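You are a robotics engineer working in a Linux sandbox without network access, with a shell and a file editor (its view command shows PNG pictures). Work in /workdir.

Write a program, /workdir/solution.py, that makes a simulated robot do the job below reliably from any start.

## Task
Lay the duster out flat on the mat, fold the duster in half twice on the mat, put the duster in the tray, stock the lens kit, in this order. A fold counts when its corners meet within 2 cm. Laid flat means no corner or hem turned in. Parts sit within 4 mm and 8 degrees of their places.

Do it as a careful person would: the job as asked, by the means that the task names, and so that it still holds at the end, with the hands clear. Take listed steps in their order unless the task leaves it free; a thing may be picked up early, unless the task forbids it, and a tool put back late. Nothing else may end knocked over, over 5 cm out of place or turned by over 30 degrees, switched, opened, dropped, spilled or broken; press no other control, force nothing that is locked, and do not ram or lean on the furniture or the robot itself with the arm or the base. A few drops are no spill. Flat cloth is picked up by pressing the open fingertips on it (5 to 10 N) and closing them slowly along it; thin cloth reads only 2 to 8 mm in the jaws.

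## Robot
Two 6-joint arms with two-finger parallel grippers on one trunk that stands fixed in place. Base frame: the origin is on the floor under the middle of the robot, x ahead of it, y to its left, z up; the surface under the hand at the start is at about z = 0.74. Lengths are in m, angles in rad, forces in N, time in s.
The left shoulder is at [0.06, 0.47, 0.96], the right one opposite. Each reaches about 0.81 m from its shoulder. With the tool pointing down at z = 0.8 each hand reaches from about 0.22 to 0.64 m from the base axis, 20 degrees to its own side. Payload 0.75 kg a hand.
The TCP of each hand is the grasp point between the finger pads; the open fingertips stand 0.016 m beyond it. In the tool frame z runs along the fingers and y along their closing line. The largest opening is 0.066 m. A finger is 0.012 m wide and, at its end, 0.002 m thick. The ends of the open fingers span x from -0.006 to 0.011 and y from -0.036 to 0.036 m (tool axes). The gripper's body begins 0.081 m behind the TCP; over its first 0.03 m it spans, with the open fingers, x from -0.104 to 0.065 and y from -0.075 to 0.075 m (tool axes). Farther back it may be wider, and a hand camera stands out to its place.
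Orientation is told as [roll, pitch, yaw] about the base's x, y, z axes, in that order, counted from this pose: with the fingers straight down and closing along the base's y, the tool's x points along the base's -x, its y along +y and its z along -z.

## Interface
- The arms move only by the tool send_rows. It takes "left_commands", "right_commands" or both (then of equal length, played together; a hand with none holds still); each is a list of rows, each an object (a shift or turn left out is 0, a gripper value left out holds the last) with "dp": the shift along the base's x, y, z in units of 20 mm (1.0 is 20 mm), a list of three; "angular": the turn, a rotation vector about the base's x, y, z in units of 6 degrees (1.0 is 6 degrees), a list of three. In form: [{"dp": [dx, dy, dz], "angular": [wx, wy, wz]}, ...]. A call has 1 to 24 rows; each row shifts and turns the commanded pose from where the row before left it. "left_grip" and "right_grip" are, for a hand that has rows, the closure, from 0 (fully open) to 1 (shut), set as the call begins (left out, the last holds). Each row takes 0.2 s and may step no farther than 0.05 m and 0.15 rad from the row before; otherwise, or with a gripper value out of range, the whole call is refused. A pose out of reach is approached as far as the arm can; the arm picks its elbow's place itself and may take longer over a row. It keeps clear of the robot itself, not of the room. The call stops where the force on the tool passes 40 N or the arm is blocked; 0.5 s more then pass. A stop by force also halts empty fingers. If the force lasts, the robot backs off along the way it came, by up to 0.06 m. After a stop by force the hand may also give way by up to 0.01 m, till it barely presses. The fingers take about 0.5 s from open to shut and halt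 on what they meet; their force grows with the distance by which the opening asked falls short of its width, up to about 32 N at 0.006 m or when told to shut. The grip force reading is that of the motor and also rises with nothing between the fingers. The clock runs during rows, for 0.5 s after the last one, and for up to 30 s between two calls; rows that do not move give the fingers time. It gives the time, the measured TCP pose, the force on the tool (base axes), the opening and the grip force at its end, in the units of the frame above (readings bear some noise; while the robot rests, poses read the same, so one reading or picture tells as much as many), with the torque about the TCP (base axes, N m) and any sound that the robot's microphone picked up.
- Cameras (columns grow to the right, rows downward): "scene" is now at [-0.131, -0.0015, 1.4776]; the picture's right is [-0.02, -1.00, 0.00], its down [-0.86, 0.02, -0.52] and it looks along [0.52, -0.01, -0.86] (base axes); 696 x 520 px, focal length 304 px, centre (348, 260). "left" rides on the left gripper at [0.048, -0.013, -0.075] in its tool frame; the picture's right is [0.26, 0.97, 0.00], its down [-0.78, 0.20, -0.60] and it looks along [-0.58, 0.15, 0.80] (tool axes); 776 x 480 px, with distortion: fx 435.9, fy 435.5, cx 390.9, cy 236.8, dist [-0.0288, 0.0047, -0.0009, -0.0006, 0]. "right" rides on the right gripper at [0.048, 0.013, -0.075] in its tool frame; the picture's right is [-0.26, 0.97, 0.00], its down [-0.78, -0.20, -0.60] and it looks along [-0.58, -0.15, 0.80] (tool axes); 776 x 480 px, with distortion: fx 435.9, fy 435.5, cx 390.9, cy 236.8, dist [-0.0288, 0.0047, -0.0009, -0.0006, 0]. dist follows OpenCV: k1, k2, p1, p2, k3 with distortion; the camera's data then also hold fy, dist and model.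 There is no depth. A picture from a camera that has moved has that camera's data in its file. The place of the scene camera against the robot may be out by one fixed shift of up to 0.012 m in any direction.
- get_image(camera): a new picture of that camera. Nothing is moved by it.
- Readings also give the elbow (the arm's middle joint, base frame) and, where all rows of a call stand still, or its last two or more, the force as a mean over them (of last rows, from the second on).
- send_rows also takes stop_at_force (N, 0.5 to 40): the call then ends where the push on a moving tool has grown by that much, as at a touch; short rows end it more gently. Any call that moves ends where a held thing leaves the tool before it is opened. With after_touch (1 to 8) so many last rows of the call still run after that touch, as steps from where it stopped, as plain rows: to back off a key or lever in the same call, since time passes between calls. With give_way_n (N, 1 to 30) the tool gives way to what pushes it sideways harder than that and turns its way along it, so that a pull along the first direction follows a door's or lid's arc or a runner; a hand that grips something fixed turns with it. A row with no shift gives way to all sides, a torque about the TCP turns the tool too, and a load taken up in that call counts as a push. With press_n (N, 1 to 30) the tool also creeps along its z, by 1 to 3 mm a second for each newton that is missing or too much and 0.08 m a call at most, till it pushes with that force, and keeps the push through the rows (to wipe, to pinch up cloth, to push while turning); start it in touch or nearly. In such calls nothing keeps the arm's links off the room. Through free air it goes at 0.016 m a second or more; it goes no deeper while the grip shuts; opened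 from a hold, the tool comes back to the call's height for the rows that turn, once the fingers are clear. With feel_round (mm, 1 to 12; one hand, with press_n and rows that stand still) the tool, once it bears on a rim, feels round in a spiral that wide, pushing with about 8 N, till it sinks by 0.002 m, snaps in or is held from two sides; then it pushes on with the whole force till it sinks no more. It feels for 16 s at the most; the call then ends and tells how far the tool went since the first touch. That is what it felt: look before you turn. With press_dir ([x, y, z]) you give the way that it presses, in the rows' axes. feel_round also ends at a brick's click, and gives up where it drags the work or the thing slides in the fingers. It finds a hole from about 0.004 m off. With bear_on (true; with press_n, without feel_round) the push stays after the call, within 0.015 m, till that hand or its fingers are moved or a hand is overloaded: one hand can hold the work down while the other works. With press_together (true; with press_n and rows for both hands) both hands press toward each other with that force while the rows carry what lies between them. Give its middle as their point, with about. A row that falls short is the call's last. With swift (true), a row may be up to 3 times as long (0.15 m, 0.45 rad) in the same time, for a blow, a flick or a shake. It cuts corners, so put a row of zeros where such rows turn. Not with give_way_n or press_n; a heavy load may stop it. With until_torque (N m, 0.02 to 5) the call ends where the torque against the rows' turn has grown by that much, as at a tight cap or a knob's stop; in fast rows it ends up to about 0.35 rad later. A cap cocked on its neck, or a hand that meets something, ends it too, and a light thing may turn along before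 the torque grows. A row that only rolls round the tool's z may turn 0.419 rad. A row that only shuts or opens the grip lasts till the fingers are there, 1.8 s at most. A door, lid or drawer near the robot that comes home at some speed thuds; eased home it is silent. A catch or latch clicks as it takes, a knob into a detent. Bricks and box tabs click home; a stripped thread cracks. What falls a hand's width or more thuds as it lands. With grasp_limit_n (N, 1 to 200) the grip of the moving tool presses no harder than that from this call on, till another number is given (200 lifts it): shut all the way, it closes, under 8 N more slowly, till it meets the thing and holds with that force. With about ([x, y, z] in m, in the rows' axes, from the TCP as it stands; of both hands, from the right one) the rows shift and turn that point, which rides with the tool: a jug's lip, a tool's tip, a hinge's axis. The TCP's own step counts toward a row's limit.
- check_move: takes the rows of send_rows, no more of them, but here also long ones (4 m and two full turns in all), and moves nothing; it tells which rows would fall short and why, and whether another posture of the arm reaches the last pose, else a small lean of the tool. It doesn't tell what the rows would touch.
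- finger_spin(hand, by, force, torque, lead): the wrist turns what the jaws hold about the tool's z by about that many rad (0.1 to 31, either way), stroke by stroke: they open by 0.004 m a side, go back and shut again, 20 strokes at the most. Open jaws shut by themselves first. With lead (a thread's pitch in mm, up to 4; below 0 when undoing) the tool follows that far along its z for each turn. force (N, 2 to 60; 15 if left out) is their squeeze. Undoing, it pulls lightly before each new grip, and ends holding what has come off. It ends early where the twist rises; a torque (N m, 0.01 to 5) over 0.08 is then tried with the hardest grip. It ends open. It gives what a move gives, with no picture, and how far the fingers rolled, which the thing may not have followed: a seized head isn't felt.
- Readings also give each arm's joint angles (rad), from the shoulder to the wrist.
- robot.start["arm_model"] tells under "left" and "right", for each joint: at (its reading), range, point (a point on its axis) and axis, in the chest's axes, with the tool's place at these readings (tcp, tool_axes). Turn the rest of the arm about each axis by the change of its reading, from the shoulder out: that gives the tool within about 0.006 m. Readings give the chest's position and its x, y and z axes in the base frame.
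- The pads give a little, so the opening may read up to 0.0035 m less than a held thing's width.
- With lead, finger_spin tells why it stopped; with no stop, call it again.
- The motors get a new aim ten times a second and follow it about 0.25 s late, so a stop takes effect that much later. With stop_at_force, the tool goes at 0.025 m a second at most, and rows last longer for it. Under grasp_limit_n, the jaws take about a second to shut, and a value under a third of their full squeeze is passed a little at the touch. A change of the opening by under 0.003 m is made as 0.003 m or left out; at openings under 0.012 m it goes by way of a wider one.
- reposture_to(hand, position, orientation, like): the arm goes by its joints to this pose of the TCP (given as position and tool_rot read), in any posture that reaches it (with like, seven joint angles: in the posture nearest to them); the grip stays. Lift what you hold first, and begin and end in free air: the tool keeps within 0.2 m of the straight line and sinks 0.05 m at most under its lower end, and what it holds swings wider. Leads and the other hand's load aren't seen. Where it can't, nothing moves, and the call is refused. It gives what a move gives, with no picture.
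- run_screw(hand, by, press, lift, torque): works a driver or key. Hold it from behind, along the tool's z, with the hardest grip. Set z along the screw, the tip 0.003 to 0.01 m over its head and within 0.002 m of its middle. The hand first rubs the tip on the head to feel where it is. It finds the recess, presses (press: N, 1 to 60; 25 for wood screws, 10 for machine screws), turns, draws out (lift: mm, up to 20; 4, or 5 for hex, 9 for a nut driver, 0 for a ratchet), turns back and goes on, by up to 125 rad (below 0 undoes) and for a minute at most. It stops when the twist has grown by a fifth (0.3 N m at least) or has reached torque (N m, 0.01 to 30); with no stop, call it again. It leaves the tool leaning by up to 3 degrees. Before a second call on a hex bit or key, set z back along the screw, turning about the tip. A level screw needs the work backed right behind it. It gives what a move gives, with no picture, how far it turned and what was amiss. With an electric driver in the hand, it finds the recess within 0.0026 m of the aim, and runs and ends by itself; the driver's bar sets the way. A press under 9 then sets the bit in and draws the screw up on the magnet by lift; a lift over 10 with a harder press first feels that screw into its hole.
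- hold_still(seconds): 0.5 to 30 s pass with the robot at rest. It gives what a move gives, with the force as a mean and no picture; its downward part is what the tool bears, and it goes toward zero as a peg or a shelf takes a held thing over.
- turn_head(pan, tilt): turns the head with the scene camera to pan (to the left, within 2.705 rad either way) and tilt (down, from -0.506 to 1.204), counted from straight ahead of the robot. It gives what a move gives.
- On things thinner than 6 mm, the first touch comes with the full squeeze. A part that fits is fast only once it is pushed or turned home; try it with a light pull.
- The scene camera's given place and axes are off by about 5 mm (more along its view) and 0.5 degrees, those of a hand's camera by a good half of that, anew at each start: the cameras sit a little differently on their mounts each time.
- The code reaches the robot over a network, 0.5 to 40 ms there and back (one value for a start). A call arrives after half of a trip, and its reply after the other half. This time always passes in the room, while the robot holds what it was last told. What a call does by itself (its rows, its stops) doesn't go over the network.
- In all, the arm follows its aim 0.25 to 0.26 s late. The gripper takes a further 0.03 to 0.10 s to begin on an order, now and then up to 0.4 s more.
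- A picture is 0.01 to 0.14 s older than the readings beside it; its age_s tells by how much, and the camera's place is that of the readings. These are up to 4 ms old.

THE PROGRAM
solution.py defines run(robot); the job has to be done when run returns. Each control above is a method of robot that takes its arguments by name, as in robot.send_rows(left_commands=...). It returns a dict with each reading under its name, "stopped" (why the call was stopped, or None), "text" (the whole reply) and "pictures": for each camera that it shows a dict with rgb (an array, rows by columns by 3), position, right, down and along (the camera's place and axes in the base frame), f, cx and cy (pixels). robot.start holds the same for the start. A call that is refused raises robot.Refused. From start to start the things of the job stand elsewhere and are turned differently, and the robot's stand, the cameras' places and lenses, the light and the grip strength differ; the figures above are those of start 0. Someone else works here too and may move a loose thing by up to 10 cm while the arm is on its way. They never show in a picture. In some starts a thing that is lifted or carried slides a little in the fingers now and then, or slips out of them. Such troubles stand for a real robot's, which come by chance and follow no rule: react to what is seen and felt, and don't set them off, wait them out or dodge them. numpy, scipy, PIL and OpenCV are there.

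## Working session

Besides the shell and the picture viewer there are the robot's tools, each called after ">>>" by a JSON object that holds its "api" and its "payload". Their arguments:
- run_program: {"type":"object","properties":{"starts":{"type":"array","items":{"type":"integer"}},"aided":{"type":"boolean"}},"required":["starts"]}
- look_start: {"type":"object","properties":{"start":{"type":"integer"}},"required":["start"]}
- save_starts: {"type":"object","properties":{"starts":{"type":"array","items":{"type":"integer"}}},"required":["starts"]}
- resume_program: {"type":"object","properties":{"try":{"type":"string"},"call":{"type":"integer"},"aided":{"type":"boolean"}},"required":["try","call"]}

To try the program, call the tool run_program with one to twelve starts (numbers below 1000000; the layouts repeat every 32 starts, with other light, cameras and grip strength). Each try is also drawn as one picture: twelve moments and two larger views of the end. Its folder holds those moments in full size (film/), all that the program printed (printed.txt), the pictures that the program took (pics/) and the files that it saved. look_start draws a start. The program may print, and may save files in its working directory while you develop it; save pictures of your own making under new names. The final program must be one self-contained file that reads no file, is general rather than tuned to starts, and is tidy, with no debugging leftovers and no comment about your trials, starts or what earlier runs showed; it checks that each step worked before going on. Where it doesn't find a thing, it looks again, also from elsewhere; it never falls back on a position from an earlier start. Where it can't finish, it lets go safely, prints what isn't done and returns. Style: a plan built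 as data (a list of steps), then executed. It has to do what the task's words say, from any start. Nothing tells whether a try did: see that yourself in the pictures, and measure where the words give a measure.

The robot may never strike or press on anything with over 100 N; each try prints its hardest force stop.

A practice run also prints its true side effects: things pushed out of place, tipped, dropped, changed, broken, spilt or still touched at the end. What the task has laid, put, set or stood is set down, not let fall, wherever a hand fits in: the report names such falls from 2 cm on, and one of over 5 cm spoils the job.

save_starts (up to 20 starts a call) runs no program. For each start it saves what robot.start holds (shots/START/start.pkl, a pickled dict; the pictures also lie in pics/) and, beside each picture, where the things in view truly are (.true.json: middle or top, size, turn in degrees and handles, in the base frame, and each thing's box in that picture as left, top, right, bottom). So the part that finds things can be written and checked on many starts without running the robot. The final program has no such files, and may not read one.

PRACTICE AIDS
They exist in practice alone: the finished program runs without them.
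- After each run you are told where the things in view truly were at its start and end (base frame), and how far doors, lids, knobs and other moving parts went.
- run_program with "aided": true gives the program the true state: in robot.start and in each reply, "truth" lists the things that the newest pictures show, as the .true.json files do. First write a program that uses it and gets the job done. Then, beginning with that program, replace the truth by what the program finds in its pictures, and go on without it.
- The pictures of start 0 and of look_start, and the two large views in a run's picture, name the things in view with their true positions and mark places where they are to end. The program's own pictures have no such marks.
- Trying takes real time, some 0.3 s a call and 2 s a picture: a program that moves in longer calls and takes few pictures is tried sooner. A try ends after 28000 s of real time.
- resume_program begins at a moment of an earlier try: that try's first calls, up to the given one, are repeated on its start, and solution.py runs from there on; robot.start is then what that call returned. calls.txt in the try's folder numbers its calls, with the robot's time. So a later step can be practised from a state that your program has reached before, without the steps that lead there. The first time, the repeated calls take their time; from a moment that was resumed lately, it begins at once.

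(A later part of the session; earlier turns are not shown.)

```bash
cd /workdir; python3 -c "
import json,pickle,numpy as np
for i in range(17,32):
    T={}
    for c in ['scene','left','right']:
        for t in json.load(open(f'shots/{i}/pics/000_{c}.true.json'))['things']:
            T[t['name']+('_top' if 'top' in t else '')]=t
    s=pickle.load(open(f'shots/{i}/start.pkl','rb'))
    m=T.get('mat_top',{}); d=T.get('duster',{}); tr=T.get('tray',{})
    print(i,'mat',m.get('top'),m.get('yaw'),'tray',tr.get('centre'),tr.get('yaw'),'open',d.get('lies_open'), {k.split()[-1]:(v['centre'][:2]) for k,v in T.items() if k not in('mat_top','tray','tray_top','duster')})
    print('   ',d.get('own_corners'))
print([t for t in json.load(open(f'shots/6/pics/000_scene.true.json'))['things'] if 'leaf' in t['name'] or 'nut' in t['name']])
print([t for t in json.load(open(f'shots/6/pics/000_left.true.json'))['things'] if 'leaf' in t['name'] or 'nut' in t['name']])
"
python3 -c "
from PIL import Image
W=Image.new('RGB',(4*480,4*297))
for i in range(16):
    im=Image.open(f'/workdir/shots/{i}/pics/000_left.png').resize((480,297),Image.LANCZOS).rotate(180)
    W.paste(im,((i%4)*480,(i//4)*297))
W.save(f'/workdir/pics/l0.png')
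"
```

```text
17 mat None None tray None None open 0.17 {'bottle': [0.599, -0.444], 'brush': [0.63, -0.372], 'blower': [0.359, -0.412], 'tube': [0.623, -0.248]}
    [[0.381, 0.177, 0.741], [0.452, 0.125, 0.743], [0.518, 0.008, 0.741], [0.396, 0.082, 0.794]]
18 mat [0.463, 0.189, 0.741] -90.0 tray [0.435, -0.136, 0.752] -90.0 open 0.21 {'bottle': [0.516, -0.298], 'brush': [0.608, -0.312], 'blower': [0.381, -0.335], 'tube': [0.441, -0.304]}
    [[0.376, 0.205, 0.741], [0.445, 0.152, 0.741], [0.522, 0.035, 0.741], [0.367, 0.088, 0.741]]
19 mat [0.463, 0.189, 0.741] -90.0 tray [0.435, -0.136, 0.752] -90.0 open 0.22 {'bottle': [0.736, -0.311], 'brush': [0.471, -0.355], 'blower': [0.301, -0.322], 'tube': [0.66, -0.261]}
    [[0.396, 0.244, 0.741], [0.448, 0.173, 0.741], [0.419, 0.023, 0.741], [0.492, 0.141, 0.741]]
20 mat [0.463, 0.189, 0.741] -90.0 tray [0.435, -0.136, 0.752] -90.0 open 0.19 {'bottle': [0.655, -0.171], 'brush': [0.522, -0.287], 'blower': [0.566, -0.349], 'tube': [0.385, -0.322], 'nut': [0.348, 0.534]}
    [[0.37, 0.231, 0.741], [0.42, 0.151, 0.741], [0.394, -0.003, 0.741], [0.316, 0.123, 0.776]]
21 mat [0.463, 0.139, 0.741] -90.0 tray [0.435, -0.186, 0.752] -90.0 open 0.16 {'bottle': [0.501, -0.388], 'brush': [0.529, -0.328], 'blower': [0.427, -0.365], 'tube': [0.296, -0.332]}
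    [[0.445, 0.271, 0.741], [0.485, 0.191, 0.744], [0.434, 0.049, 0.742], [0.455, 0.188, 0.779]]
22 mat [0.463, 0.189, 0.741] -90.0 tray [0.435, -0.136, 0.752] -90.0 open 0.17 {'bottle': [0.636, -0.139], 'brush': [0.656, -0.241], 'blower': [0.312, -0.326], 'tube': [0.46, -0.285]}
    [[0.449, 0.321, 0.741], [0.485, 0.245, 0.743], [0.456, 0.104, 0.742], [0.416, 0.241, 0.761]]
23 mat [0.463, 0.139, 0.741] -90.0 tray [0.435, -0.186, 0.752] -90.0 open 0.19 {'bottle': [0.507, -0.349], 'brush': [0.518, -0.397], 'blower': [0.67, -0.334], 'tube': [0.296, -0.348]}
    [[0.374, 0.195, 0.741], [0.45, 0.163, 0.741], [0.53, 0.025, 0.743], [0.449, 0.133, 0.792]]
24 mat [0.513, 0.089, 0.741] -90.0 tray [0.485, -0.236, 0.752] -90.0 open 0.19 {'bottle': [0.387, -0.427], 'brush': [0.633, -0.421], 'blower': [0.695, -0.317], 'tube': [0.315, -0.45]}
    [[0.412, 0.108, 0.741], [0.479, 0.064, 0.744], [0.509, -0.092, 0.745], [0.405, -0.002, 0.758]]
25 mat [0.463, 0.089, 0.741] -90.0 tray [0.435, -0.236, 0.752] -90.0 open 0.19 {'bottle': [0.344, -0.417], 'brush': [0.474, -0.38], 'blower': [0.419, -0.406], 'tube': [0.544, -0.415], 'leaflet': [0.794, -0.255]}
    [[0.385, 0.183, 0.741], [0.458, 0.138, 0.753], [0.542, 0.027, 0.741], [0.413, 0.1, 0.798]]
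26 mat [0.463, 0.189, 0.741] -90.0 tray [0.435, -0.136, 0.752] -90.0 open 0.18 {'bottle': [0.436, -0.295], 'brush': [0.609, -0.235], 'blower': [0.516, -0.336], 'tube': [0.356, -0.3]}
    [[0.461, 0.227, 0.741], [0.529, 0.16, 0.741], [0.6, 0.066, 0.742], [0.491, 0.135, 0.745]]
27 mat [0.463, 0.189, 0.741] -90.0 tray [0.435, -0.136, 0.752] -90.0 open 0.19 {'bottle': [0.518, -0.297], 'brush': [0.589, -0.336], 'blower': [0.657, -0.151], 'tube': [0.308, -0.306]}
    [[0.393, 0.307, 0.741], [0.442, 0.24, 0.743], [0.386, 0.079, 0.743], [0.336, 0.228, 0.741]]
28 mat None None tray [0.435, -0.136, 0.752] -90.0 open 0.16 {'bottle': [0.397, -0.317], 'brush': [0.641, -0.306], 'blower': [0.659, -0.179], 'tube': [0.325, -0.307]}
    [[0.42, 0.208, 0.741], [0.493, 0.184, 0.742], [0.571, 0.03, 0.742], [0.481, 0.126, 0.793]]
29 mat [0.463, 0.089, 0.741] -90.0 tray [0.435, -0.236, 0.752] -90.0 open 0.2 {'bottle': [0.307, -0.397], 'brush': [0.617, -0.385], 'blower': [0.716, -0.402], 'tube': [0.458, -0.396]}
    [[0.49, 0.201, 0.741], [0.527, 0.114, 0.741], [0.505, -0.035, 0.743], [0.593, 0.094, 0.741]]
30 mat [0.463, 0.289, 0.741] -90.0 tray [0.435, -0.036, 0.752] -90.0 open 0.24 {'bottle': [0.296, -0.193], 'brush': [0.572, -0.243], 'blower': [0.407, -0.235], 'tube': [0.505, -0.21]}
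    [[0.465, 0.326, 0.741], [0.517, 0.25, 0.758], [0.569, 0.114, 0.741], [0.407, 0.165, 0.746]]
31 mat None None tray [0.485, -0.236, 0.752] -90.0 open 0.17 {'bottle': [0.759, -0.42], 'brush': [0.596, -0.441], 'blower': [0.334, -0.438], 'tube': [0.549, -0.434]}
    [[0.461, 0.143, 0.741], [0.503, 0.068, 0.741], [0.48, -0.075, 0.741], [0.495, 0.09, 0.794]]
[{'name': 'leaflet', 'centre': [0.794, 0.01, 0.873], 'size': [0.42, 0.193, 0.265], 'yaw': -88.0, 'tilt': 0, 'foot_top_z': [0.74, 1.005], 'box': [285, 82, 417, 181]}, {'name': 'thumb nut', 'centre': [0.423, 0.534, 0.747], 'size': [0.024, 0.023, 0.014], 'yaw': -90.0, 'tilt': 0, 'foot_top_z': [0.74, 0.754], 'box': [178, 233, 188, 241]}, {'name': 'thumb nut', 'centre': [0.348, 0.534, 0.747], 'size': [0.024, 0.023, 0.014], 'yaw': -90.0, 'tilt': 0, 'foot_top_z': [0.74, 0.754], 'box': [170, 252, 180, 261]}]
[{'name': 'leaflet', 'centre': [0.794, 0.01, 0.873], 'size': [0.42, 0.193, 0.265], 'yaw': -88.0, 'tilt': 0, 'foot_top_z': [0.74, 1.005], 'box': [-9, 279, 381, 487]}, {'name': 'thumb nut', 'centre': [0.423, 0.534, 0.747], 'size': [0.024, 0.023, 0.014], 'yaw': -90.0, 'tilt': 0, 'foot_top_z': [0.74, 0.754]}, {'name': 'thumb nut', 'centre': [0.348, 0.534, 0.747], 'size': [0.024, 0.023, 0.014], 'yaw': -90.0, 'tilt': 0, 'foot_top_z': [0.74, 0.754]}]
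```

View /workdir/pics/l0.png

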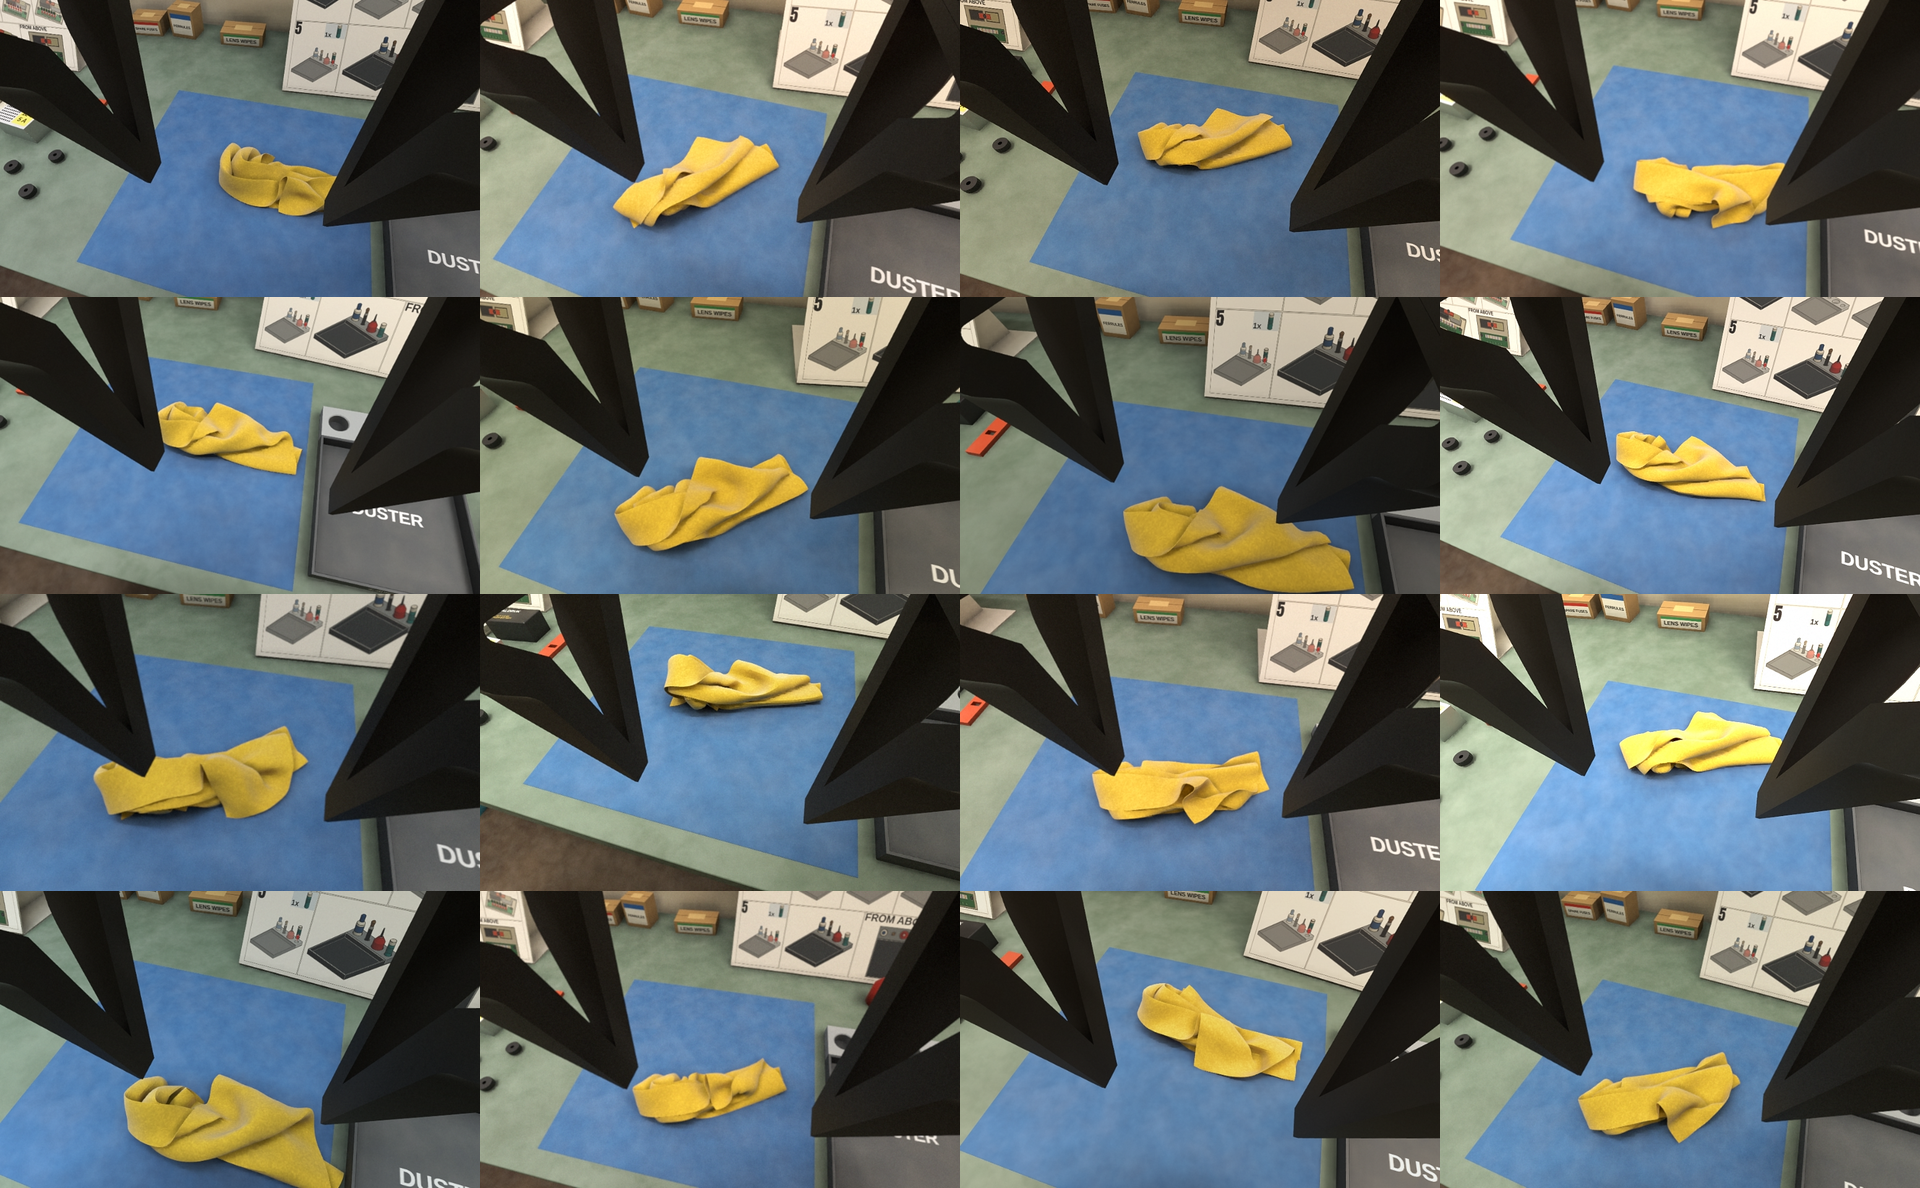

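```bash
mkdir -p /workdir/dev && cd /workdir && cat > dev/lib0.py <<'EOF'
import time, pickle
import numpy as np, cv2
from scipy.spatial.transform import Rotation as Rot
R0=np.diag([-1.,1,-1])
SH={'left':np.array([0.06,0.47,0.96]),'right':np.array([0.06,-0.47,0.96])}
def rpy2R(r): return Rot.from_euler('xyz',r).as_matrix()@R0
def R2rpy(R): return Rot.from_matrix(R@R0).as_euler('xyz')
def pose(az,tilt,spin=0):
    """fingers lean by tilt toward azimuth az; spin about the fingers (deg)"""
    return (Rot.from_euler('z',az,degrees=True)*Rot.from_euler('y',-tilt,degrees=True)*Rot.from_euler('z',spin,degrees=True)).as_matrix()@R0
def azim(h,p):
    d=np.array(p)-SH[h]; return np.degrees(np.arctan2(d[1],d[0]))
class Bot:
    def __init__(s,robot):
        s.r=robot; s.last=robot.start; s.n=0
        s.cp={h:np.array(s.last[h+'_position']) for h in SH}
        s.cR={h:rpy2R(s.last[h+'_tool_rot']) for h in SH}
    def p(s,h): return np.array(s.last[h+'_position'])
    def R(s,h): return rpy2R(s.last[h+'_tool_rot'])
    def show(s,tag,hs=('left','right')):
        for h in hs:
            L=s.last
            print(tag,h,'t',L['time'],'p',L[h+'_position'],'err',np.round((s.p(h)-s.cp[h])*1000,1),'rerr',np.round(np.degrees(Rot.from_matrix(s.R(h)@s.cR[h].T).as_rotvec()),1),'F',L[h+'_contact_force'],'w',L[h+'_width'],L[h+'_grip_force'],L['stopped'] or '')
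    def move(s,step=0.04,rstep=0.14,grip={},hold=0,n=None,**kw):
        T={h:kw.pop(h) for h in list(kw) if h in SH}
        N=n or 1; D={}
        for h,(p,R) in T.items():
            p=s.cp[h] if p is None else np.array(p,float); R=s.cR[h] if R is None else R
            D[h]=(p-s.cp[h],Rot.from_matrix(R@s.cR[h].T).as_rotvec())
            N=max(N,int(np.ceil(np.linalg.norm(D[h][0])/step)),int(np.ceil(np.linalg.norm(D[h][1])/rstep)))
        rows={h:[{'dp':list(D[h][0]/N/0.02),'angular':list(np.degrees(D[h][1])/N/6)}]*N+[{'dp':[0,0,0]}]*hold for h in T}
        for i in range(0,N+hold,24):
            a={h+'_commands':rows[h][i:i+24] for h in T}
            a.update({h+'_grip':g for h,g in grip.items()})
            s.last=s.r.send_rows(**a,**kw)
            if s.last['stopped']: break
        for h in T:
            s.cp[h]=s.cp[h]+D[h][0]; s.cR[h]=Rot.from_rotvec(D[h][1]).as_matrix()@s.cR[h]
            if s.last['stopped']: s.cp[h]=s.p(h); s.cR[h]=s.R(h)
        s.show('move',T)
        return s.last
    def pic(s,cam,tag=''):
        o=s.r.get_image(camera=cam); s.n+=1
        pickle.dump(o,open(f'o{s.n:03d}_{cam}{tag}.pkl','wb'))
        return o
EOF
cat > dev/e1.py <<'EOF'
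def run(robot):
    b=Bot(robot); t=time.time()
    o=b.move(left=([0.25,0.40,1.05],pose(0,0)),right=([0.33,-0.22,1.0],pose(10,20)))
    print(o['text']); print(o.keys(), o['pictures'].keys()); print(time.time()-t)
    o=b.pic('right'); print(o['text'],o.keys()); print(time.time()-t)
    o=robot.turn_head(pan=0.0,tilt=0.9); print(o['text'],o['pictures'].keys())
    b.pic('scene')
    b.move(right=([0.52,-0.2,0.95],pose(15,50)))
    b.pic('right')
    b.move(right=(None,None)); b.move(right=(None,None)); b.move(right=(None,None))
    b.move(right=([0.47,-0.236,0.90],pose(0,-10)))
    b.pic('right')
    print(robot.check_move(right_commands=[{'dp':[0,20,-5]}]))
    b.move(right=([0.30,-0.35,1.05],pose(0,0)))
    print(time.time()-t)
EOF
cat dev/lib0.py dev/e1.py > solution.py
```

```text
(no output)
```

>>> {"api": "run_program", "payload": {"starts": [0], "aided": true}}

```text
start 0: the program ran to its end; ended at 11 s after 13 calls; force stops 0; side effects: none; picture: runs/004_start0/film.png
truly, at the start (base frame, m): duster middle [0.465, 0.035, 0.756], its own corners [[0.46, 0.122, 0.741], [0.512, 0.048, 0.754], [0.449, -0.105, 0.743], [0.418, 0.025, 0.745]], 19% lying open; mat top [0.463, 0.089, 0.741], turned -90.0 degrees; tray top [0.403, -0.236, 0.744], turned -90.0 degrees; lens spray bottle middle [0.498, -0.416, 0.788], turned -163.0 degrees; lens brush middle [0.546, -0.381, 0.79], turned -57.0 degrees; air blower middle [0.737, -0.421, 0.79], turned 53.0 degrees; swab tube middle [0.309, -0.417, 0.78], turned 154.0 degrees; tray middle [0.435, -0.236, 0.752], turned -90.0 degrees
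truly, at the end (base frame, m): duster middle [0.465, 0.035, 0.756], its own corners [[0.46, 0.122, 0.741], [0.512, 0.048, 0.754], [0.449, -0.105, 0.743], [0.418, 0.025, 0.745]], 19% lying open; mat top [0.463, 0.089, 0.741], turned -90.0 degrees; tray top [0.403, -0.236, 0.744], turned -90.0 degrees; lens spray bottle middle [0.498, -0.416, 0.788], turned -163.0 degrees; lens brush middle [0.546, -0.381, 0.79], turned -57.0 degrees; air blower middle [0.737, -0.421, 0.79], turned 53.0 degrees; swab tube middle [0.309, -0.417, 0.78], turned 154.0 degrees; thumb nut middle [0.348, 0.434, 0.747], turned -90.0 degrees; thumb nut middle [0.383, 0.499, 0.747], turned -90.0 degrees; thumb nut middle [0.423, 0.434, 0.747], turned -90.0 degrees; screw terminal middle [0.323, 0.584, 0.756], turned -90.0 degrees; tray middle [0.435, -0.236, 0.752], turned -90.0 degrees; screw terminal middle [0.323, 0.616, 0.756], turned -90.0 degrees; supply module middle [0.473, 0.544, 0.761], turned -95.0 degrees; clamp bar middle [0.538, 0.439, 0.744], turned 0.0 degrees
pose from here)', 'truth': [{'name': 'duster', 'centre': [0.465, 0.035, 0.756], 'corners': [[0.449, -0.105, 0.743], [0.477, -0.115, 0.741], [0.514, 0.131, 0.749], [0.442, 0.126, 0.747]], 'top_z': 0.803, 'own_corners': [[0.46, 0.122, 0.741], [0.512, 0.048, 0.754], [0.449, -0.105, 0.743], [0.418, 0.025, 0.745]], 'lies_open': 0.19}, {'name': 'mat', 'top': [0.463, 0.089, 0.741], 'size': [0.4, 0.38], 'yaw': -90.0}, {'name': 'tray', 'top': [0.403, -0.236, 0.744], 'size': [0.206, 0.206], 'yaw': -90.0}, {'name': 'lens spray bottle', 'centre': [0.498, -0.416, 0.788], 'size': [0.032, 0.032, 0.096], 'yaw': -163.0, 'tilt': 0, 'foot_top_z': [0.74, 0.836]}, {'name': 'lens brush', 'centre': [0.546, -0.381, 0.79], 'size': [0.016, 0.016, 0.101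], 'yaw': -57.0, 'tilt': 0, 'foot_top_z': [0.74, 0.841]}, {'name': 'air blower', 'centre': [0.737, -0.421, 0.79], 'size': [0.042, 0.042, 0.1], 'yaw': 53.0, 'tilt': 0, 'foot_top_z': [0.74, 0.84]}, {'name': 'swab tube', 'centre': [0.309, -0.417, 0.78], 'size': [0.024, 0.024, 0.081], 'yaw': 154.0, 'tilt': 0, 'foot_top_z': [0.74, 0.821]}, {'name': 'tray', 'centre': [0.435, -0.236, 0.752], 'size': [0.216, 0.28, 0.024], 'yaw': -90.0, 'tilt': 0, 'foot_top_z': [0.74, 0.764]}, {'name': 'thumb nut', 'centre': [0.348, 0.434, 0.747], 'size': [0.024, 0.023, 0.014], 'yaw': -90.0, 'tilt': 0, 'foot_top_z': [0.74, 0.754]}, {'name': 'thumb nut', 'centre': [0.383, 0.499, 0.747], 'size': [0.024, 0.023, 0.014], 'yaw': -90.0, 'tilt': 0, 'foot_top_z': [0.74, 0.754]}, {'name': 'leaflet', 'centre': [0.808, -0.137, 0.873], 'size': [0.42, 0.193, 0.265], 'yaw': -86.0, 'tilt': 0, 'foot_top_z': [0.74, 1.005]}, {'name': 'thumb nut', 'centre': [0.423, 0.434, 0.747], 'size': [0.024, 0.023, 0.014], 'yaw': -90.0, 'tilt': 0, 'foot_top_z': [0.74, 0.754]}, {'name': 'screw terminal', 'centre': [0.323, 0.584, 0.756], 'size': [0.016, 0.012, 0.023], 'yaw': -90.0, 'tilt': 0, 'foot_top_z': [0.745, 0.768]}, {'name': 'screw terminal', 'centre': [0.323, 0.616, 0.756], 'size': [0.016, 0.012, 0.023], 'yaw': -90.0, 'tilt': 0, 'foot_top_z': [0.745, 0.768]}, {'name': 'supply module', 'centre': [0.473, 0.544, 0.761], 'size': [0.089, 0.05, 0.043], 'yaw': -95.0, 'tilt': 0, 'foot_top_z': [0.74, 0.783]}, {'name': 'clamp bar', 'centre': [0.538, 0.439, 0.744], 'size': [0.084, 0.028, 0.008], 'yaw': 0.0, 'tilt': 0, 'foot_top_z': [0.74, 0.748]}], 'pictures': {}}
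move right t 11.3 p [0.302, -0.3471, 1.0545] err [2.  2.9 4.5] rerr [ 0.3 -0.3  0. ] F [1.7, 0.9, 1.1] w 0.066 0.1 
13.400720596313477
```

```bash
cd /workdir; ls -R runs | tail -50
```

```text
runs/002_start1/pics:
000_left.json
000_left.png
000_right.json
000_right.png
000_scene.json
000_scene.png

runs/004_start0:
calls.txt
film
film.png
o001_right.pkl
o002_scene.pkl
o003_right.pkl
o004_right.pkl
pics
printed.txt
solution.py

runs/004_start0/film:
00_0s.png
01_0s.png
02_4s.png
03_4s.png
04_4s.png
05_4s.png
06_9s.png
07_9s.png
08_9s.png
09_9s.png
10_11s.png
11_11s.png

runs/004_start0/pics:
000_left.json
000_left.png
000_right.json
000_right.png
000_scene.json
000_scene.png
002_right.json
002_right.png
004_scene.json
004_scene.png
006_right.json
006_right.png
012_right.json
012_right.png
```

```bash
cd /workdir/runs/004_start0; cut -c1-500 printed.txt; cat calls.txt | cut -c1-200; python3 -c "
from PIL import Image
W=Image.new('RGB',(776*2,1000))
for i,f in enumerate(['002_right','006_right','012_right','004_scene']):
    im=Image.open('pics/'+f+'.png')
    if 'right' in f: im=im.rotate(180)
    W.paste(im,((i%2)*776,(i//2)*480))
W.save('/workdir/pics/a.png')
"
```

```text
move left t 2.4 p [0.2509, 0.3991, 1.06] err [ 0.9 -0.9 10. ] rerr [-0.7 -0.1  0.1] F [2.4, -0.4, 0.8] w 0.066 0.2 
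move right t 2.4 p [0.3308, -0.2206, 1.0004] err [ 0.8 -0.6  0.4] rerr [-0.4  0.5 -0.1] F [2.5, 2.0, 0.1] w 0.066 0.1 
time: 2.4
left_position: [0.2509, 0.3991, 1.06]
left_tool_rot: [-0.012, -0.002, 0.001]
left_contact_force: [2.4, -0.4, 0.8]
left_wrist_torque: [0.03, -0.07, 0.05]
left_width: 0.066
left_grip_force: 0.2
left_joint angles: [0.344, -0.52, 0.0, 2.058, 0.01, 1.599, 0.346]
left_elbow: [-0.0319, 0.5032, 1.2499]
right_position: [0.3308, -0.2206, 1.0004]
right_tool_rot: [-0.005, -0.34, 0.175]
right_contact_force: [2.5, 2.0, 0.1]
right_wrist_torque: [-0.04, 0.04, 0.05]
right_width: 0.066
right_grip_force: 0.1
right_joint angles: [0.862, -0.115, 0.0, 1.943, -0.25, 1.065, 0.782]
right_elbow: [0.076, -0.451, 1.2649]
left joints allow a turn about the tool's z of: [3.316, -2.618]
right joints allow a turn about the tool's z of: [2.269, -3.84]
chest position: [-0.0, 0.0, 0.9601]
chest axes: [[1.0, 0.0, 0.0], [0.0, 1.0, 0.0], [0.0, 0.0, 1.0]]
head pan, tilt: [-0.019, 1.028]
dict_keys(['stopped', 'text', 'time', 'left_position', 'left_tool_rot', 'left_contact_force', 'left_wrist_torque', 'left_width', 'left_grip_force', 'left_joint angles', 'left_elbow', 'right_position', 'right_tool_rot', 'right_contact_force', 'right_wrist_torque', 'right_width', 'right_grip_force', 'right_joint angles', 'right_elbow', "left joints allow a turn about the tool's z of", "right joints allow a turn about the tool's z of", 'chest position', 'chest axes', 'head pan, tilt', 'truth', 'pic
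2.0781760215759277
taken dict_keys(['stopped', 'text', 'taken', 'truth', 'pictures'])
3.025566816329956
time: 3.5
left_position: [0.2505, 0.3995, 1.0597]
left_tool_rot: [-0.016, 0.0, -0.002]
left_contact_force: [0.7, -1.2, 0.7]
left_wrist_torque: [0.03, -0.04, 0.05]
left_width: 0.066
left_grip_force: 0.1
left_joint angles: [0.339, -0.522, 0.0, 2.059, 0.016, 1.599, 0.337]
left_elbow: [-0.0319, 0.5032, 1.2499]
right_position: [0.3308, -0.221, 1.0005]
right_tool_rot: [-0.009, -0.344, 0.176]
right_contact_force: [2.1, 2.2, 1.1]
right_wrist_torque: [-0.02, 0.02, 0.04]
right_width: 0.066
right_grip_force: 0.1
right_joint angles: [0.864, -0.117, 0.0, 1.944, -0.255, 1.063, 0.785]
right_elbow: [0.076, -0.452, 1.265]
chest position: [-0.0, 0.0, 0.9601]
chest axes: [[1.0, 0.0, 0.0], [0.0, 1.0, 0.0], [0.0, 0.0, 1.0]]
head pan, tilt: [0.0, 0.901] dict_keys([])
move right t 5.0 p [0.5156, -0.2026, 0.9448] err [-4.4 -2.6 -5.2] rerr [-0.1  0.7 -0. ] F [-2.2, -1.4, -0.1] w 0.066 0.0 
move right t 5.8 p [0.5169, -0.2016, 0.9453] err [-3.1 -1.6 -4.7] rerr [-0.2  0.4  0.3] F [-2.1, -2.3, 0.6] w 0.066 0.1 
move right t 6.5 p [0.517, -0.2016, 0.9454] err [-3.  -1.6 -4.6] rerr [-0.2  0.3  0.3] F [-1.6, -2.5, 1.4] w 0.066 0.0 
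move right t 7.2 p [0.5171, -0.2015, 0.9456] err [-2.9 -1.5 -4.4] rerr [-0.2  0.3  0.3] F [-2.1, -0.7, -0.3] w 0.066 0.0 
move right t 9.4 p [0.4652, -0.2361, 0.9] err [-4.8 -0.1  0. ] rerr [-0.3 -0.3  0.2] F [-3.6, -1.3, 0.0] w 0.066 0.1 
{'stopped': None, 'text': 'right hand would fall short: row 1 (row 1: joint 2 at its end (1 is at the shoulder); short by 0.238 m and 0.0 rad; no clear posture reaches the last pose from here)', 'right hand would fall short': 'row 1 (row 1: joint 2 at its end (1 is at the shoulder); short by 0.238 m and 0.0 rad; no clear posture reaches the last pose from here)', 'truth': [{'name': 'duster', 'centre': [0.465, 0.035, 0.756], 'corners': [[0.449, -0.105, 0.743], [0.477, -0.115, 0.741], [0.514, 0.13
move right t 11.3 p [0.302, -0.3471, 1.0545] err [2.  2.9 4.5] rerr [ 0.3 -0.3  0. ] F [1.7, 0.9, 1.1] w 0.066 0.1 
13.400720596313477
1 2.4 s send_rows
2 2.4 s get_image
3 3.5 s turn_head
4 3.5 s get_image
5 5.0 s send_rows
6 5.0 s get_image
7 5.8 s send_rows
8 6.5 s send_rows
9 7.2 s send_rows
10 9.4 s send_rows
11 9.4 s get_image
12 9.4 s check_move
13 11.3 s send_rows
```

View /workdir/pics/a.png

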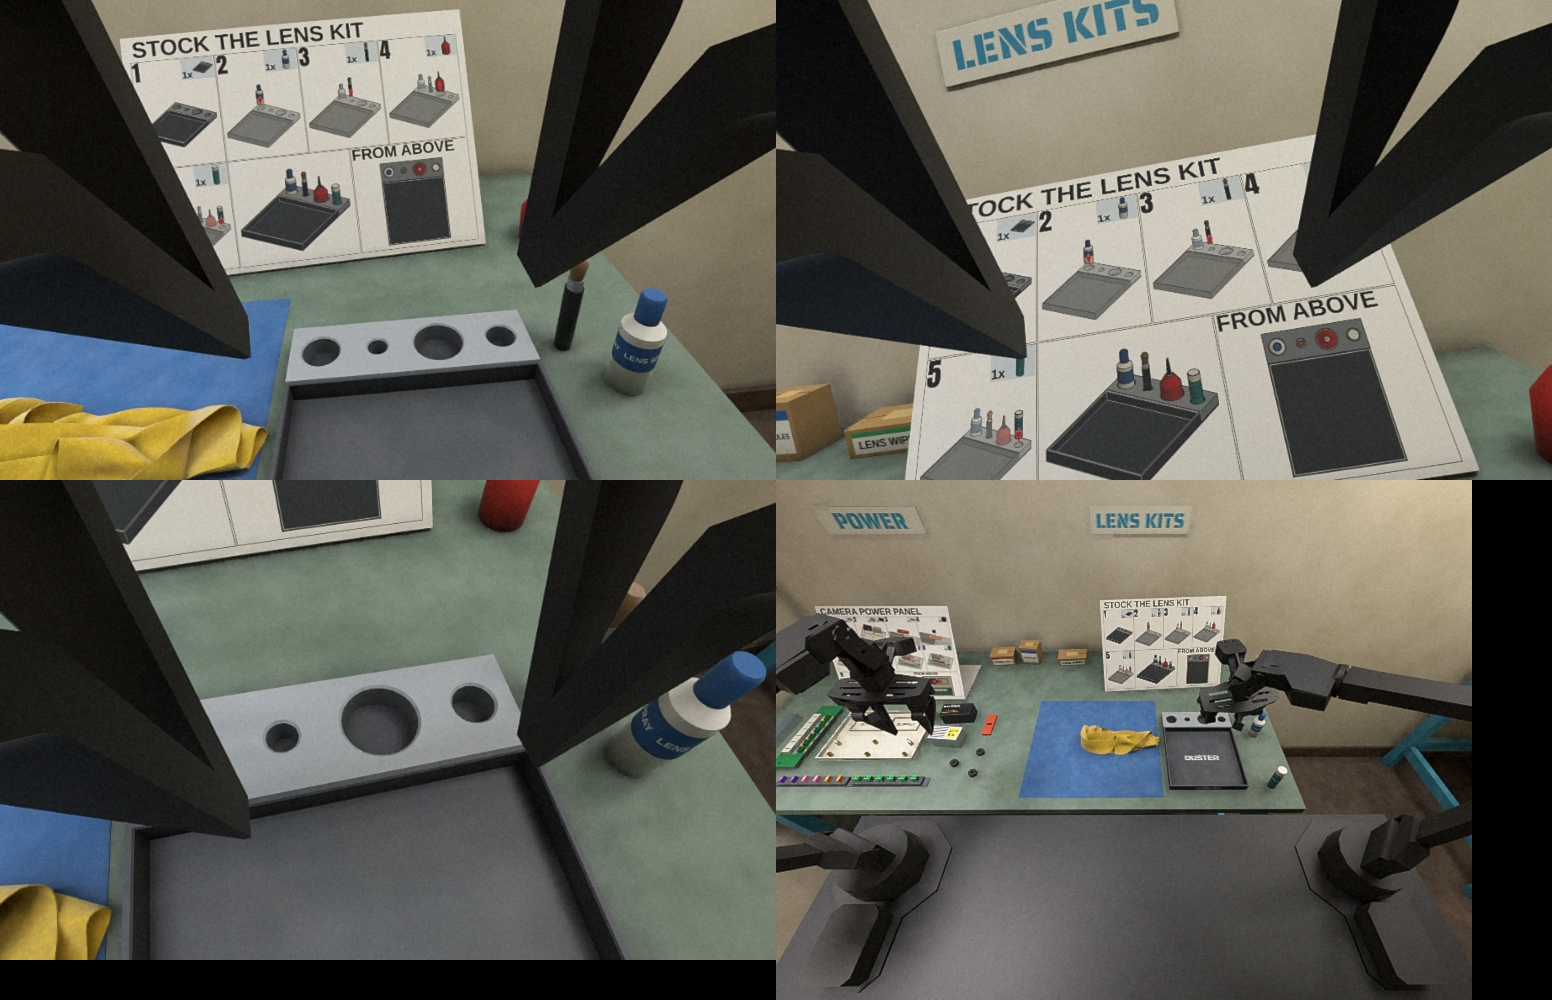

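```bash
cd /workdir && python3 - <<'EOF'
s=open('dev/lib0.py').read()
s=s.replace("        pickle.dump(o,open(f'o{s.n:03d}_{cam}{tag}.pkl','wb'))\n","        s.truth(o)\n")
s+='''    def truth(s,o=None):
        o=o or s.last
        for t in o.get('truth',[]):
            if t['name']=='duster':
                print('   duster',t['own_corners'],t['lies_open'],t['top_z'],'rt',round(time.time()-T0)); return t
T0=time.time()
'''
open('dev/lib0.py','w').write(s)
EOF
cat > dev/e2.py <<'EOF'
def run(robot):
    b=Bot(robot)
    d=b.truth(); c=np.array(d['own_corners'][2]); m=np.array(d['centre'])
    u=(m-c)[:2]; u/=np.linalg.norm(u)
    g=np.r_[c[:2]+0.02*u,0.76]
    R=pose(azim('left',g),12,-azim('left',g)-90)
    robot.turn_head(pan=0.1,tilt=0.8)
    b.move(left=(g+[0,0,0.06],R),right=([0.25,-0.35,1.05],pose(0,0)),grip={'left':0.3})
    b.pic('left')
    b.move(left=(g+[0,0,0.01],R))
    b.move(left=(g+[0,0,-0.03],R),step=0.004,stop_at_force=5)
    b.pic('left')
    b.move(left=(None,None),hold=6,press_n=6,grip={'left':1.0})
    b.pic('left')
    b.cp['left']=b.p('left')
    b.move(left=(b.p('left')+[0,0,0.05],R),step=0.01)
    b.pic('left')
    b.move(left=([0.42,0.12,1.2],pose(-45,45,0)))
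    b.pic('left'); b.pic('scene')
    b.move(right=([0.30,-0.20,0.95],pose(60,60)))
    b.pic('right')
EOF
cat dev/lib0.py dev/e2.py > solution.py
cat > dev/mont.py <<'EOF'
import sys,glob,os
from PIL import Image, ImageDraw
# usage: mont.py rundir cols width names...
d=sys.argv[1]; cols=int(sys.argv[2]); w=int(sys.argv[3]); names=sys.argv[4:]
if not os.path.isdir(d): d=sorted(glob.glob('/workdir/runs/'+d+'*'))[-1]
fs=[]
for n in names: fs+=sorted(glob.glob(d+'/'+n+('' if n.endswith('g') else '*.png')))
ims=[]
for f in fs:
    im=Image.open(f).convert('RGB')
    if im.size==(776,480): im=im.rotate(180)
    im=im.resize((w,int(im.size[1]*w/im.size[0])),Image.LANCZOS); ImageDraw.Draw(im).text((3,3),os.path.basename(f),fill=(255,0,255)); ims.append(im)
h=max(i.size[1] for i in ims)
W=Image.new('RGB',(cols*w,h*((len(ims)+cols-1)//cols)))
for i,im in enumerate(ims): W.paste(im,((i%cols)*w,(i//cols)*h))
W.save('/workdir/pics/a.png'); print(d,len(ims),W.size)
EOF
```

```text
(no output)
```

>>> {"api": "run_program", "payload": {"starts": [4], "aided": true}}

```text
start 4: the program ran to its end; ended at 18 s after 15 calls; force stops 0; side effects: lens cloth is still touched; picture: runs/005_start4/film.png
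truly, at the start (base frame, m): duster middle [0.477, 0.146, 0.76], its own corners [[0.47, 0.228, 0.741], [0.515, 0.163, 0.741], [0.456, 0.003, 0.743], [0.536, 0.152, 0.742]], 21% lying open; mat top [0.463, 0.189, 0.741], turned -90.0 degrees; tray top [0.403, -0.136, 0.744], turned -90.0 degrees; lens spray bottle middle [0.651, -0.227, 0.788], turned -163.0 degrees; lens brush middle [0.651, -0.314, 0.79], turned -60.0 degrees; air blower middle [0.402, -0.309, 0.79], turned -78.0 degrees; swab tube middle [0.541, -0.339, 0.78], turned -107.0 degrees; tray middle [0.435, -0.136, 0.752], turned -90.0 degrees
truly, at the end (base frame, m): duster middle [0.421, 0.128, 1.022], its own corners [[0.401, 0.184, 0.855], [0.376, 0.137, 0.894], [0.436, 0.046, 1.106], [0.463, 0.056, 0.995]], 10% lying open; mat top [0.463, 0.189, 0.741], turned -90.0 degrees; tray top [0.403, -0.136, 0.744], turned -90.0 degrees; lens spray bottle middle [0.651, -0.227, 0.788], turned -163.0 degrees; lens brush middle [0.651, -0.314, 0.79], turned -60.0 degrees; air blower middle [0.402, -0.309, 0.79], turned -78.0 degrees; swab tube middle [0.541, -0.339, 0.78], turned -107.0 degrees; tray middle [0.435, -0.136, 0.752], turned -90.0 degrees
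   duster [[0.47, 0.228, 0.741], [0.515, 0.163, 0.741], [0.456, 0.003, 0.743], [0.536, 0.152, 0.742]] 0.21 0.799 rt 0
move left t 4.2 p [0.4532, 0.0275, 0.8203] err [-5.7  4.7  0.3] rerr [ 1.   2.4 -0.1] F [-2.7, 3.6, -0.3] w 0.0461 0.1 
move right t 4.2 p [0.2482, -0.3539, 1.051] err [-1.8 -3.9  1. ] rerr [-1.2  0.5 -0.1] F [-1.7, -0.8, -1.2] w 0.066 0.1 
   duster [[0.47, 0.228, 0.741], [0.515, 0.163, 0.741], [0.456, 0.003, 0.743], [0.536, 0.152, 0.742]] 0.21 0.799 rt 4
move left t 5.1 p [0.4541, 0.0263, 0.7719] err [-4.8  3.5  1.9] rerr [ 0.2  1.8 -0.2] F [-0.5, -0.9, 0.4] w 0.0461 0.2 
move left t 6.9 p [0.4528, 0.0284, 0.7558] err [0. 0. 0.] rerr [0. 0. 0.] F [-0.8, 0.9, 0.9] w 0.0461 0.4 stopped in row 6 (left hand): the force on the tool changed by as much as was asked; the commanded pose now lies on the row's line, as far along as the tool got
   duster [[0.47, 0.228, 0.741], [0.515, 0.163, 0.741], [0.457, 0.002, 0.742], [0.536, 0.153, 0.742]] 0.21 0.799 rt 13
move left t 10.1 p [0.455, 0.025, 0.7557] err [ 2.2 -3.4 -0.1] rerr [-0.4 -0.4 -0.2] F [-5.0, 5.2, 7.3] w 0.0019 32.4 
   duster [[0.47, 0.228, 0.741], [0.515, 0.163, 0.741], [0.467, 0.001, 0.742], [0.535, 0.151, 0.742]] 0.19 0.799 rt 27
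move left t 12.0 p [0.4563, 0.0291, 0.7868] err [  1.3   4.1 -18.9] rerr [0.6 0.5 0.1] F [4.0, -3.9, -1.7] w 0.0019 32.0 
   duster [[0.47, 0.228, 0.741], [0.515, 0.163, 0.741], [0.468, 0.002, 0.742], [0.535, 0.151, 0.741]] 0.19 0.799 rt 35
move left t 14.8 p [0.4284, 0.1126, 1.1822] err [  8.4  -7.4 -17.8] rerr [1.6 0.2 0.3] F [0.2, -0.9, -1.7] w 0.0019 32.1 
   duster [[0.418, 0.196, 0.856], [0.381, 0.134, 0.892], [0.436, 0.044, 1.106], [0.456, 0.051, 0.995]] 0.11 1.189 rt 52
   duster [[0.419, 0.2, 0.857], [0.38, 0.134, 0.892], [0.435, 0.044, 1.107], [0.455, 0.049, 0.995]] 0.11 1.189 rt 53
move right t 17.9 p [0.2958, -0.2033, 0.9521] err [-4.2 -3.3  2.1] rerr [-0.8 -0.1 -0.3] F [0.3, 0.7, 0.5] w 0.066 0.1 
   duster [[0.401, 0.184, 0.855], [0.376, 0.137, 0.894], [0.436, 0.046, 1.106], [0.463, 0.056, 0.995]] 0.1 1.191 rt 63
```

```bash
cd /workdir; d=$(ls -d runs/* | tail -1); cat $d/printed.txt; python3 dev/mont.py $d 3 600 'pics/00[1-9]' 'pics/0[1-9]'
```

```text
   duster [[0.47, 0.228, 0.741], [0.515, 0.163, 0.741], [0.456, 0.003, 0.743], [0.536, 0.152, 0.742]] 0.21 0.799 rt 0
move left t 4.2 p [0.4532, 0.0275, 0.8203] err [-5.7  4.7  0.3] rerr [ 1.   2.4 -0.1] F [-2.7, 3.6, -0.3] w 0.0461 0.1 
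move right t 4.2 p [0.2482, -0.3539, 1.051] err [-1.8 -3.9  1. ] rerr [-1.2  0.5 -0.1] F [-1.7, -0.8, -1.2] w 0.066 0.1 
   duster [[0.47, 0.228, 0.741], [0.515, 0.163, 0.741], [0.456, 0.003, 0.743], [0.536, 0.152, 0.742]] 0.21 0.799 rt 4
move left t 5.1 p [0.4541, 0.0263, 0.7719] err [-4.8  3.5  1.9] rerr [ 0.2  1.8 -0.2] F [-0.5, -0.9, 0.4] w 0.0461 0.2 
move left t 6.9 p [0.4528, 0.0284, 0.7558] err [0. 0. 0.] rerr [0. 0. 0.] F [-0.8, 0.9, 0.9] w 0.0461 0.4 stopped in row 6 (left hand): the force on the tool changed by as much as was asked; the commanded pose now lies on the row's line, as far along as the tool got
   duster [[0.47, 0.228, 0.741], [0.515, 0.163, 0.741], [0.457, 0.002, 0.742], [0.536, 0.153, 0.742]] 0.21 0.799 rt 13
move left t 10.1 p [0.455, 0.025, 0.7557] err [ 2.2 -3.4 -0.1] rerr [-0.4 -0.4 -0.2] F [-5.0, 5.2, 7.3] w 0.0019 32.4 
   duster [[0.47, 0.228, 0.741], [0.515, 0.163, 0.741], [0.467, 0.001, 0.742], [0.535, 0.151, 0.742]] 0.19 0.799 rt 27
move left t 12.0 p [0.4563, 0.0291, 0.7868] err [  1.3   4.1 -18.9] rerr [0.6 0.5 0.1] F [4.0, -3.9, -1.7] w 0.0019 32.0 
   duster [[0.47, 0.228, 0.741], [0.515, 0.163, 0.741], [0.468, 0.002, 0.742], [0.535, 0.151, 0.741]] 0.19 0.799 rt 35
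move left t 14.8 p [0.4284, 0.1126, 1.1822] err [  8.4  -7.4 -17.8] rerr [1.6 0.2 0.3] F [0.2, -0.9, -1.7] w 0.0019 32.1 
   duster [[0.418, 0.196, 0.856], [0.381, 0.134, 0.892], [0.436, 0.044, 1.106], [0.456, 0.051, 0.995]] 0.11 1.189 rt 52
   duster [[0.419, 0.2, 0.857], [0.38, 0.134, 0.892], [0.435, 0.044, 1.107], [0.455, 0.049, 0.995]] 0.11 1.189 rt 53
move right t 17.9 p [0.2958, -0.2033, 0.9521] err [-4.2 -3.3  2.1] rerr [-0.8 -0.1 -0.3] F [0.3, 0.7, 0.5] w 0.066 0.1 
   duster [[0.401, 0.184, 0.855], [0.376, 0.137, 0.894], [0.436, 0.046, 1.106], [0.463, 0.056, 0.995]] 0.1 1.191 rt 63
runs/005_start4 7 (1800, 1344)
```

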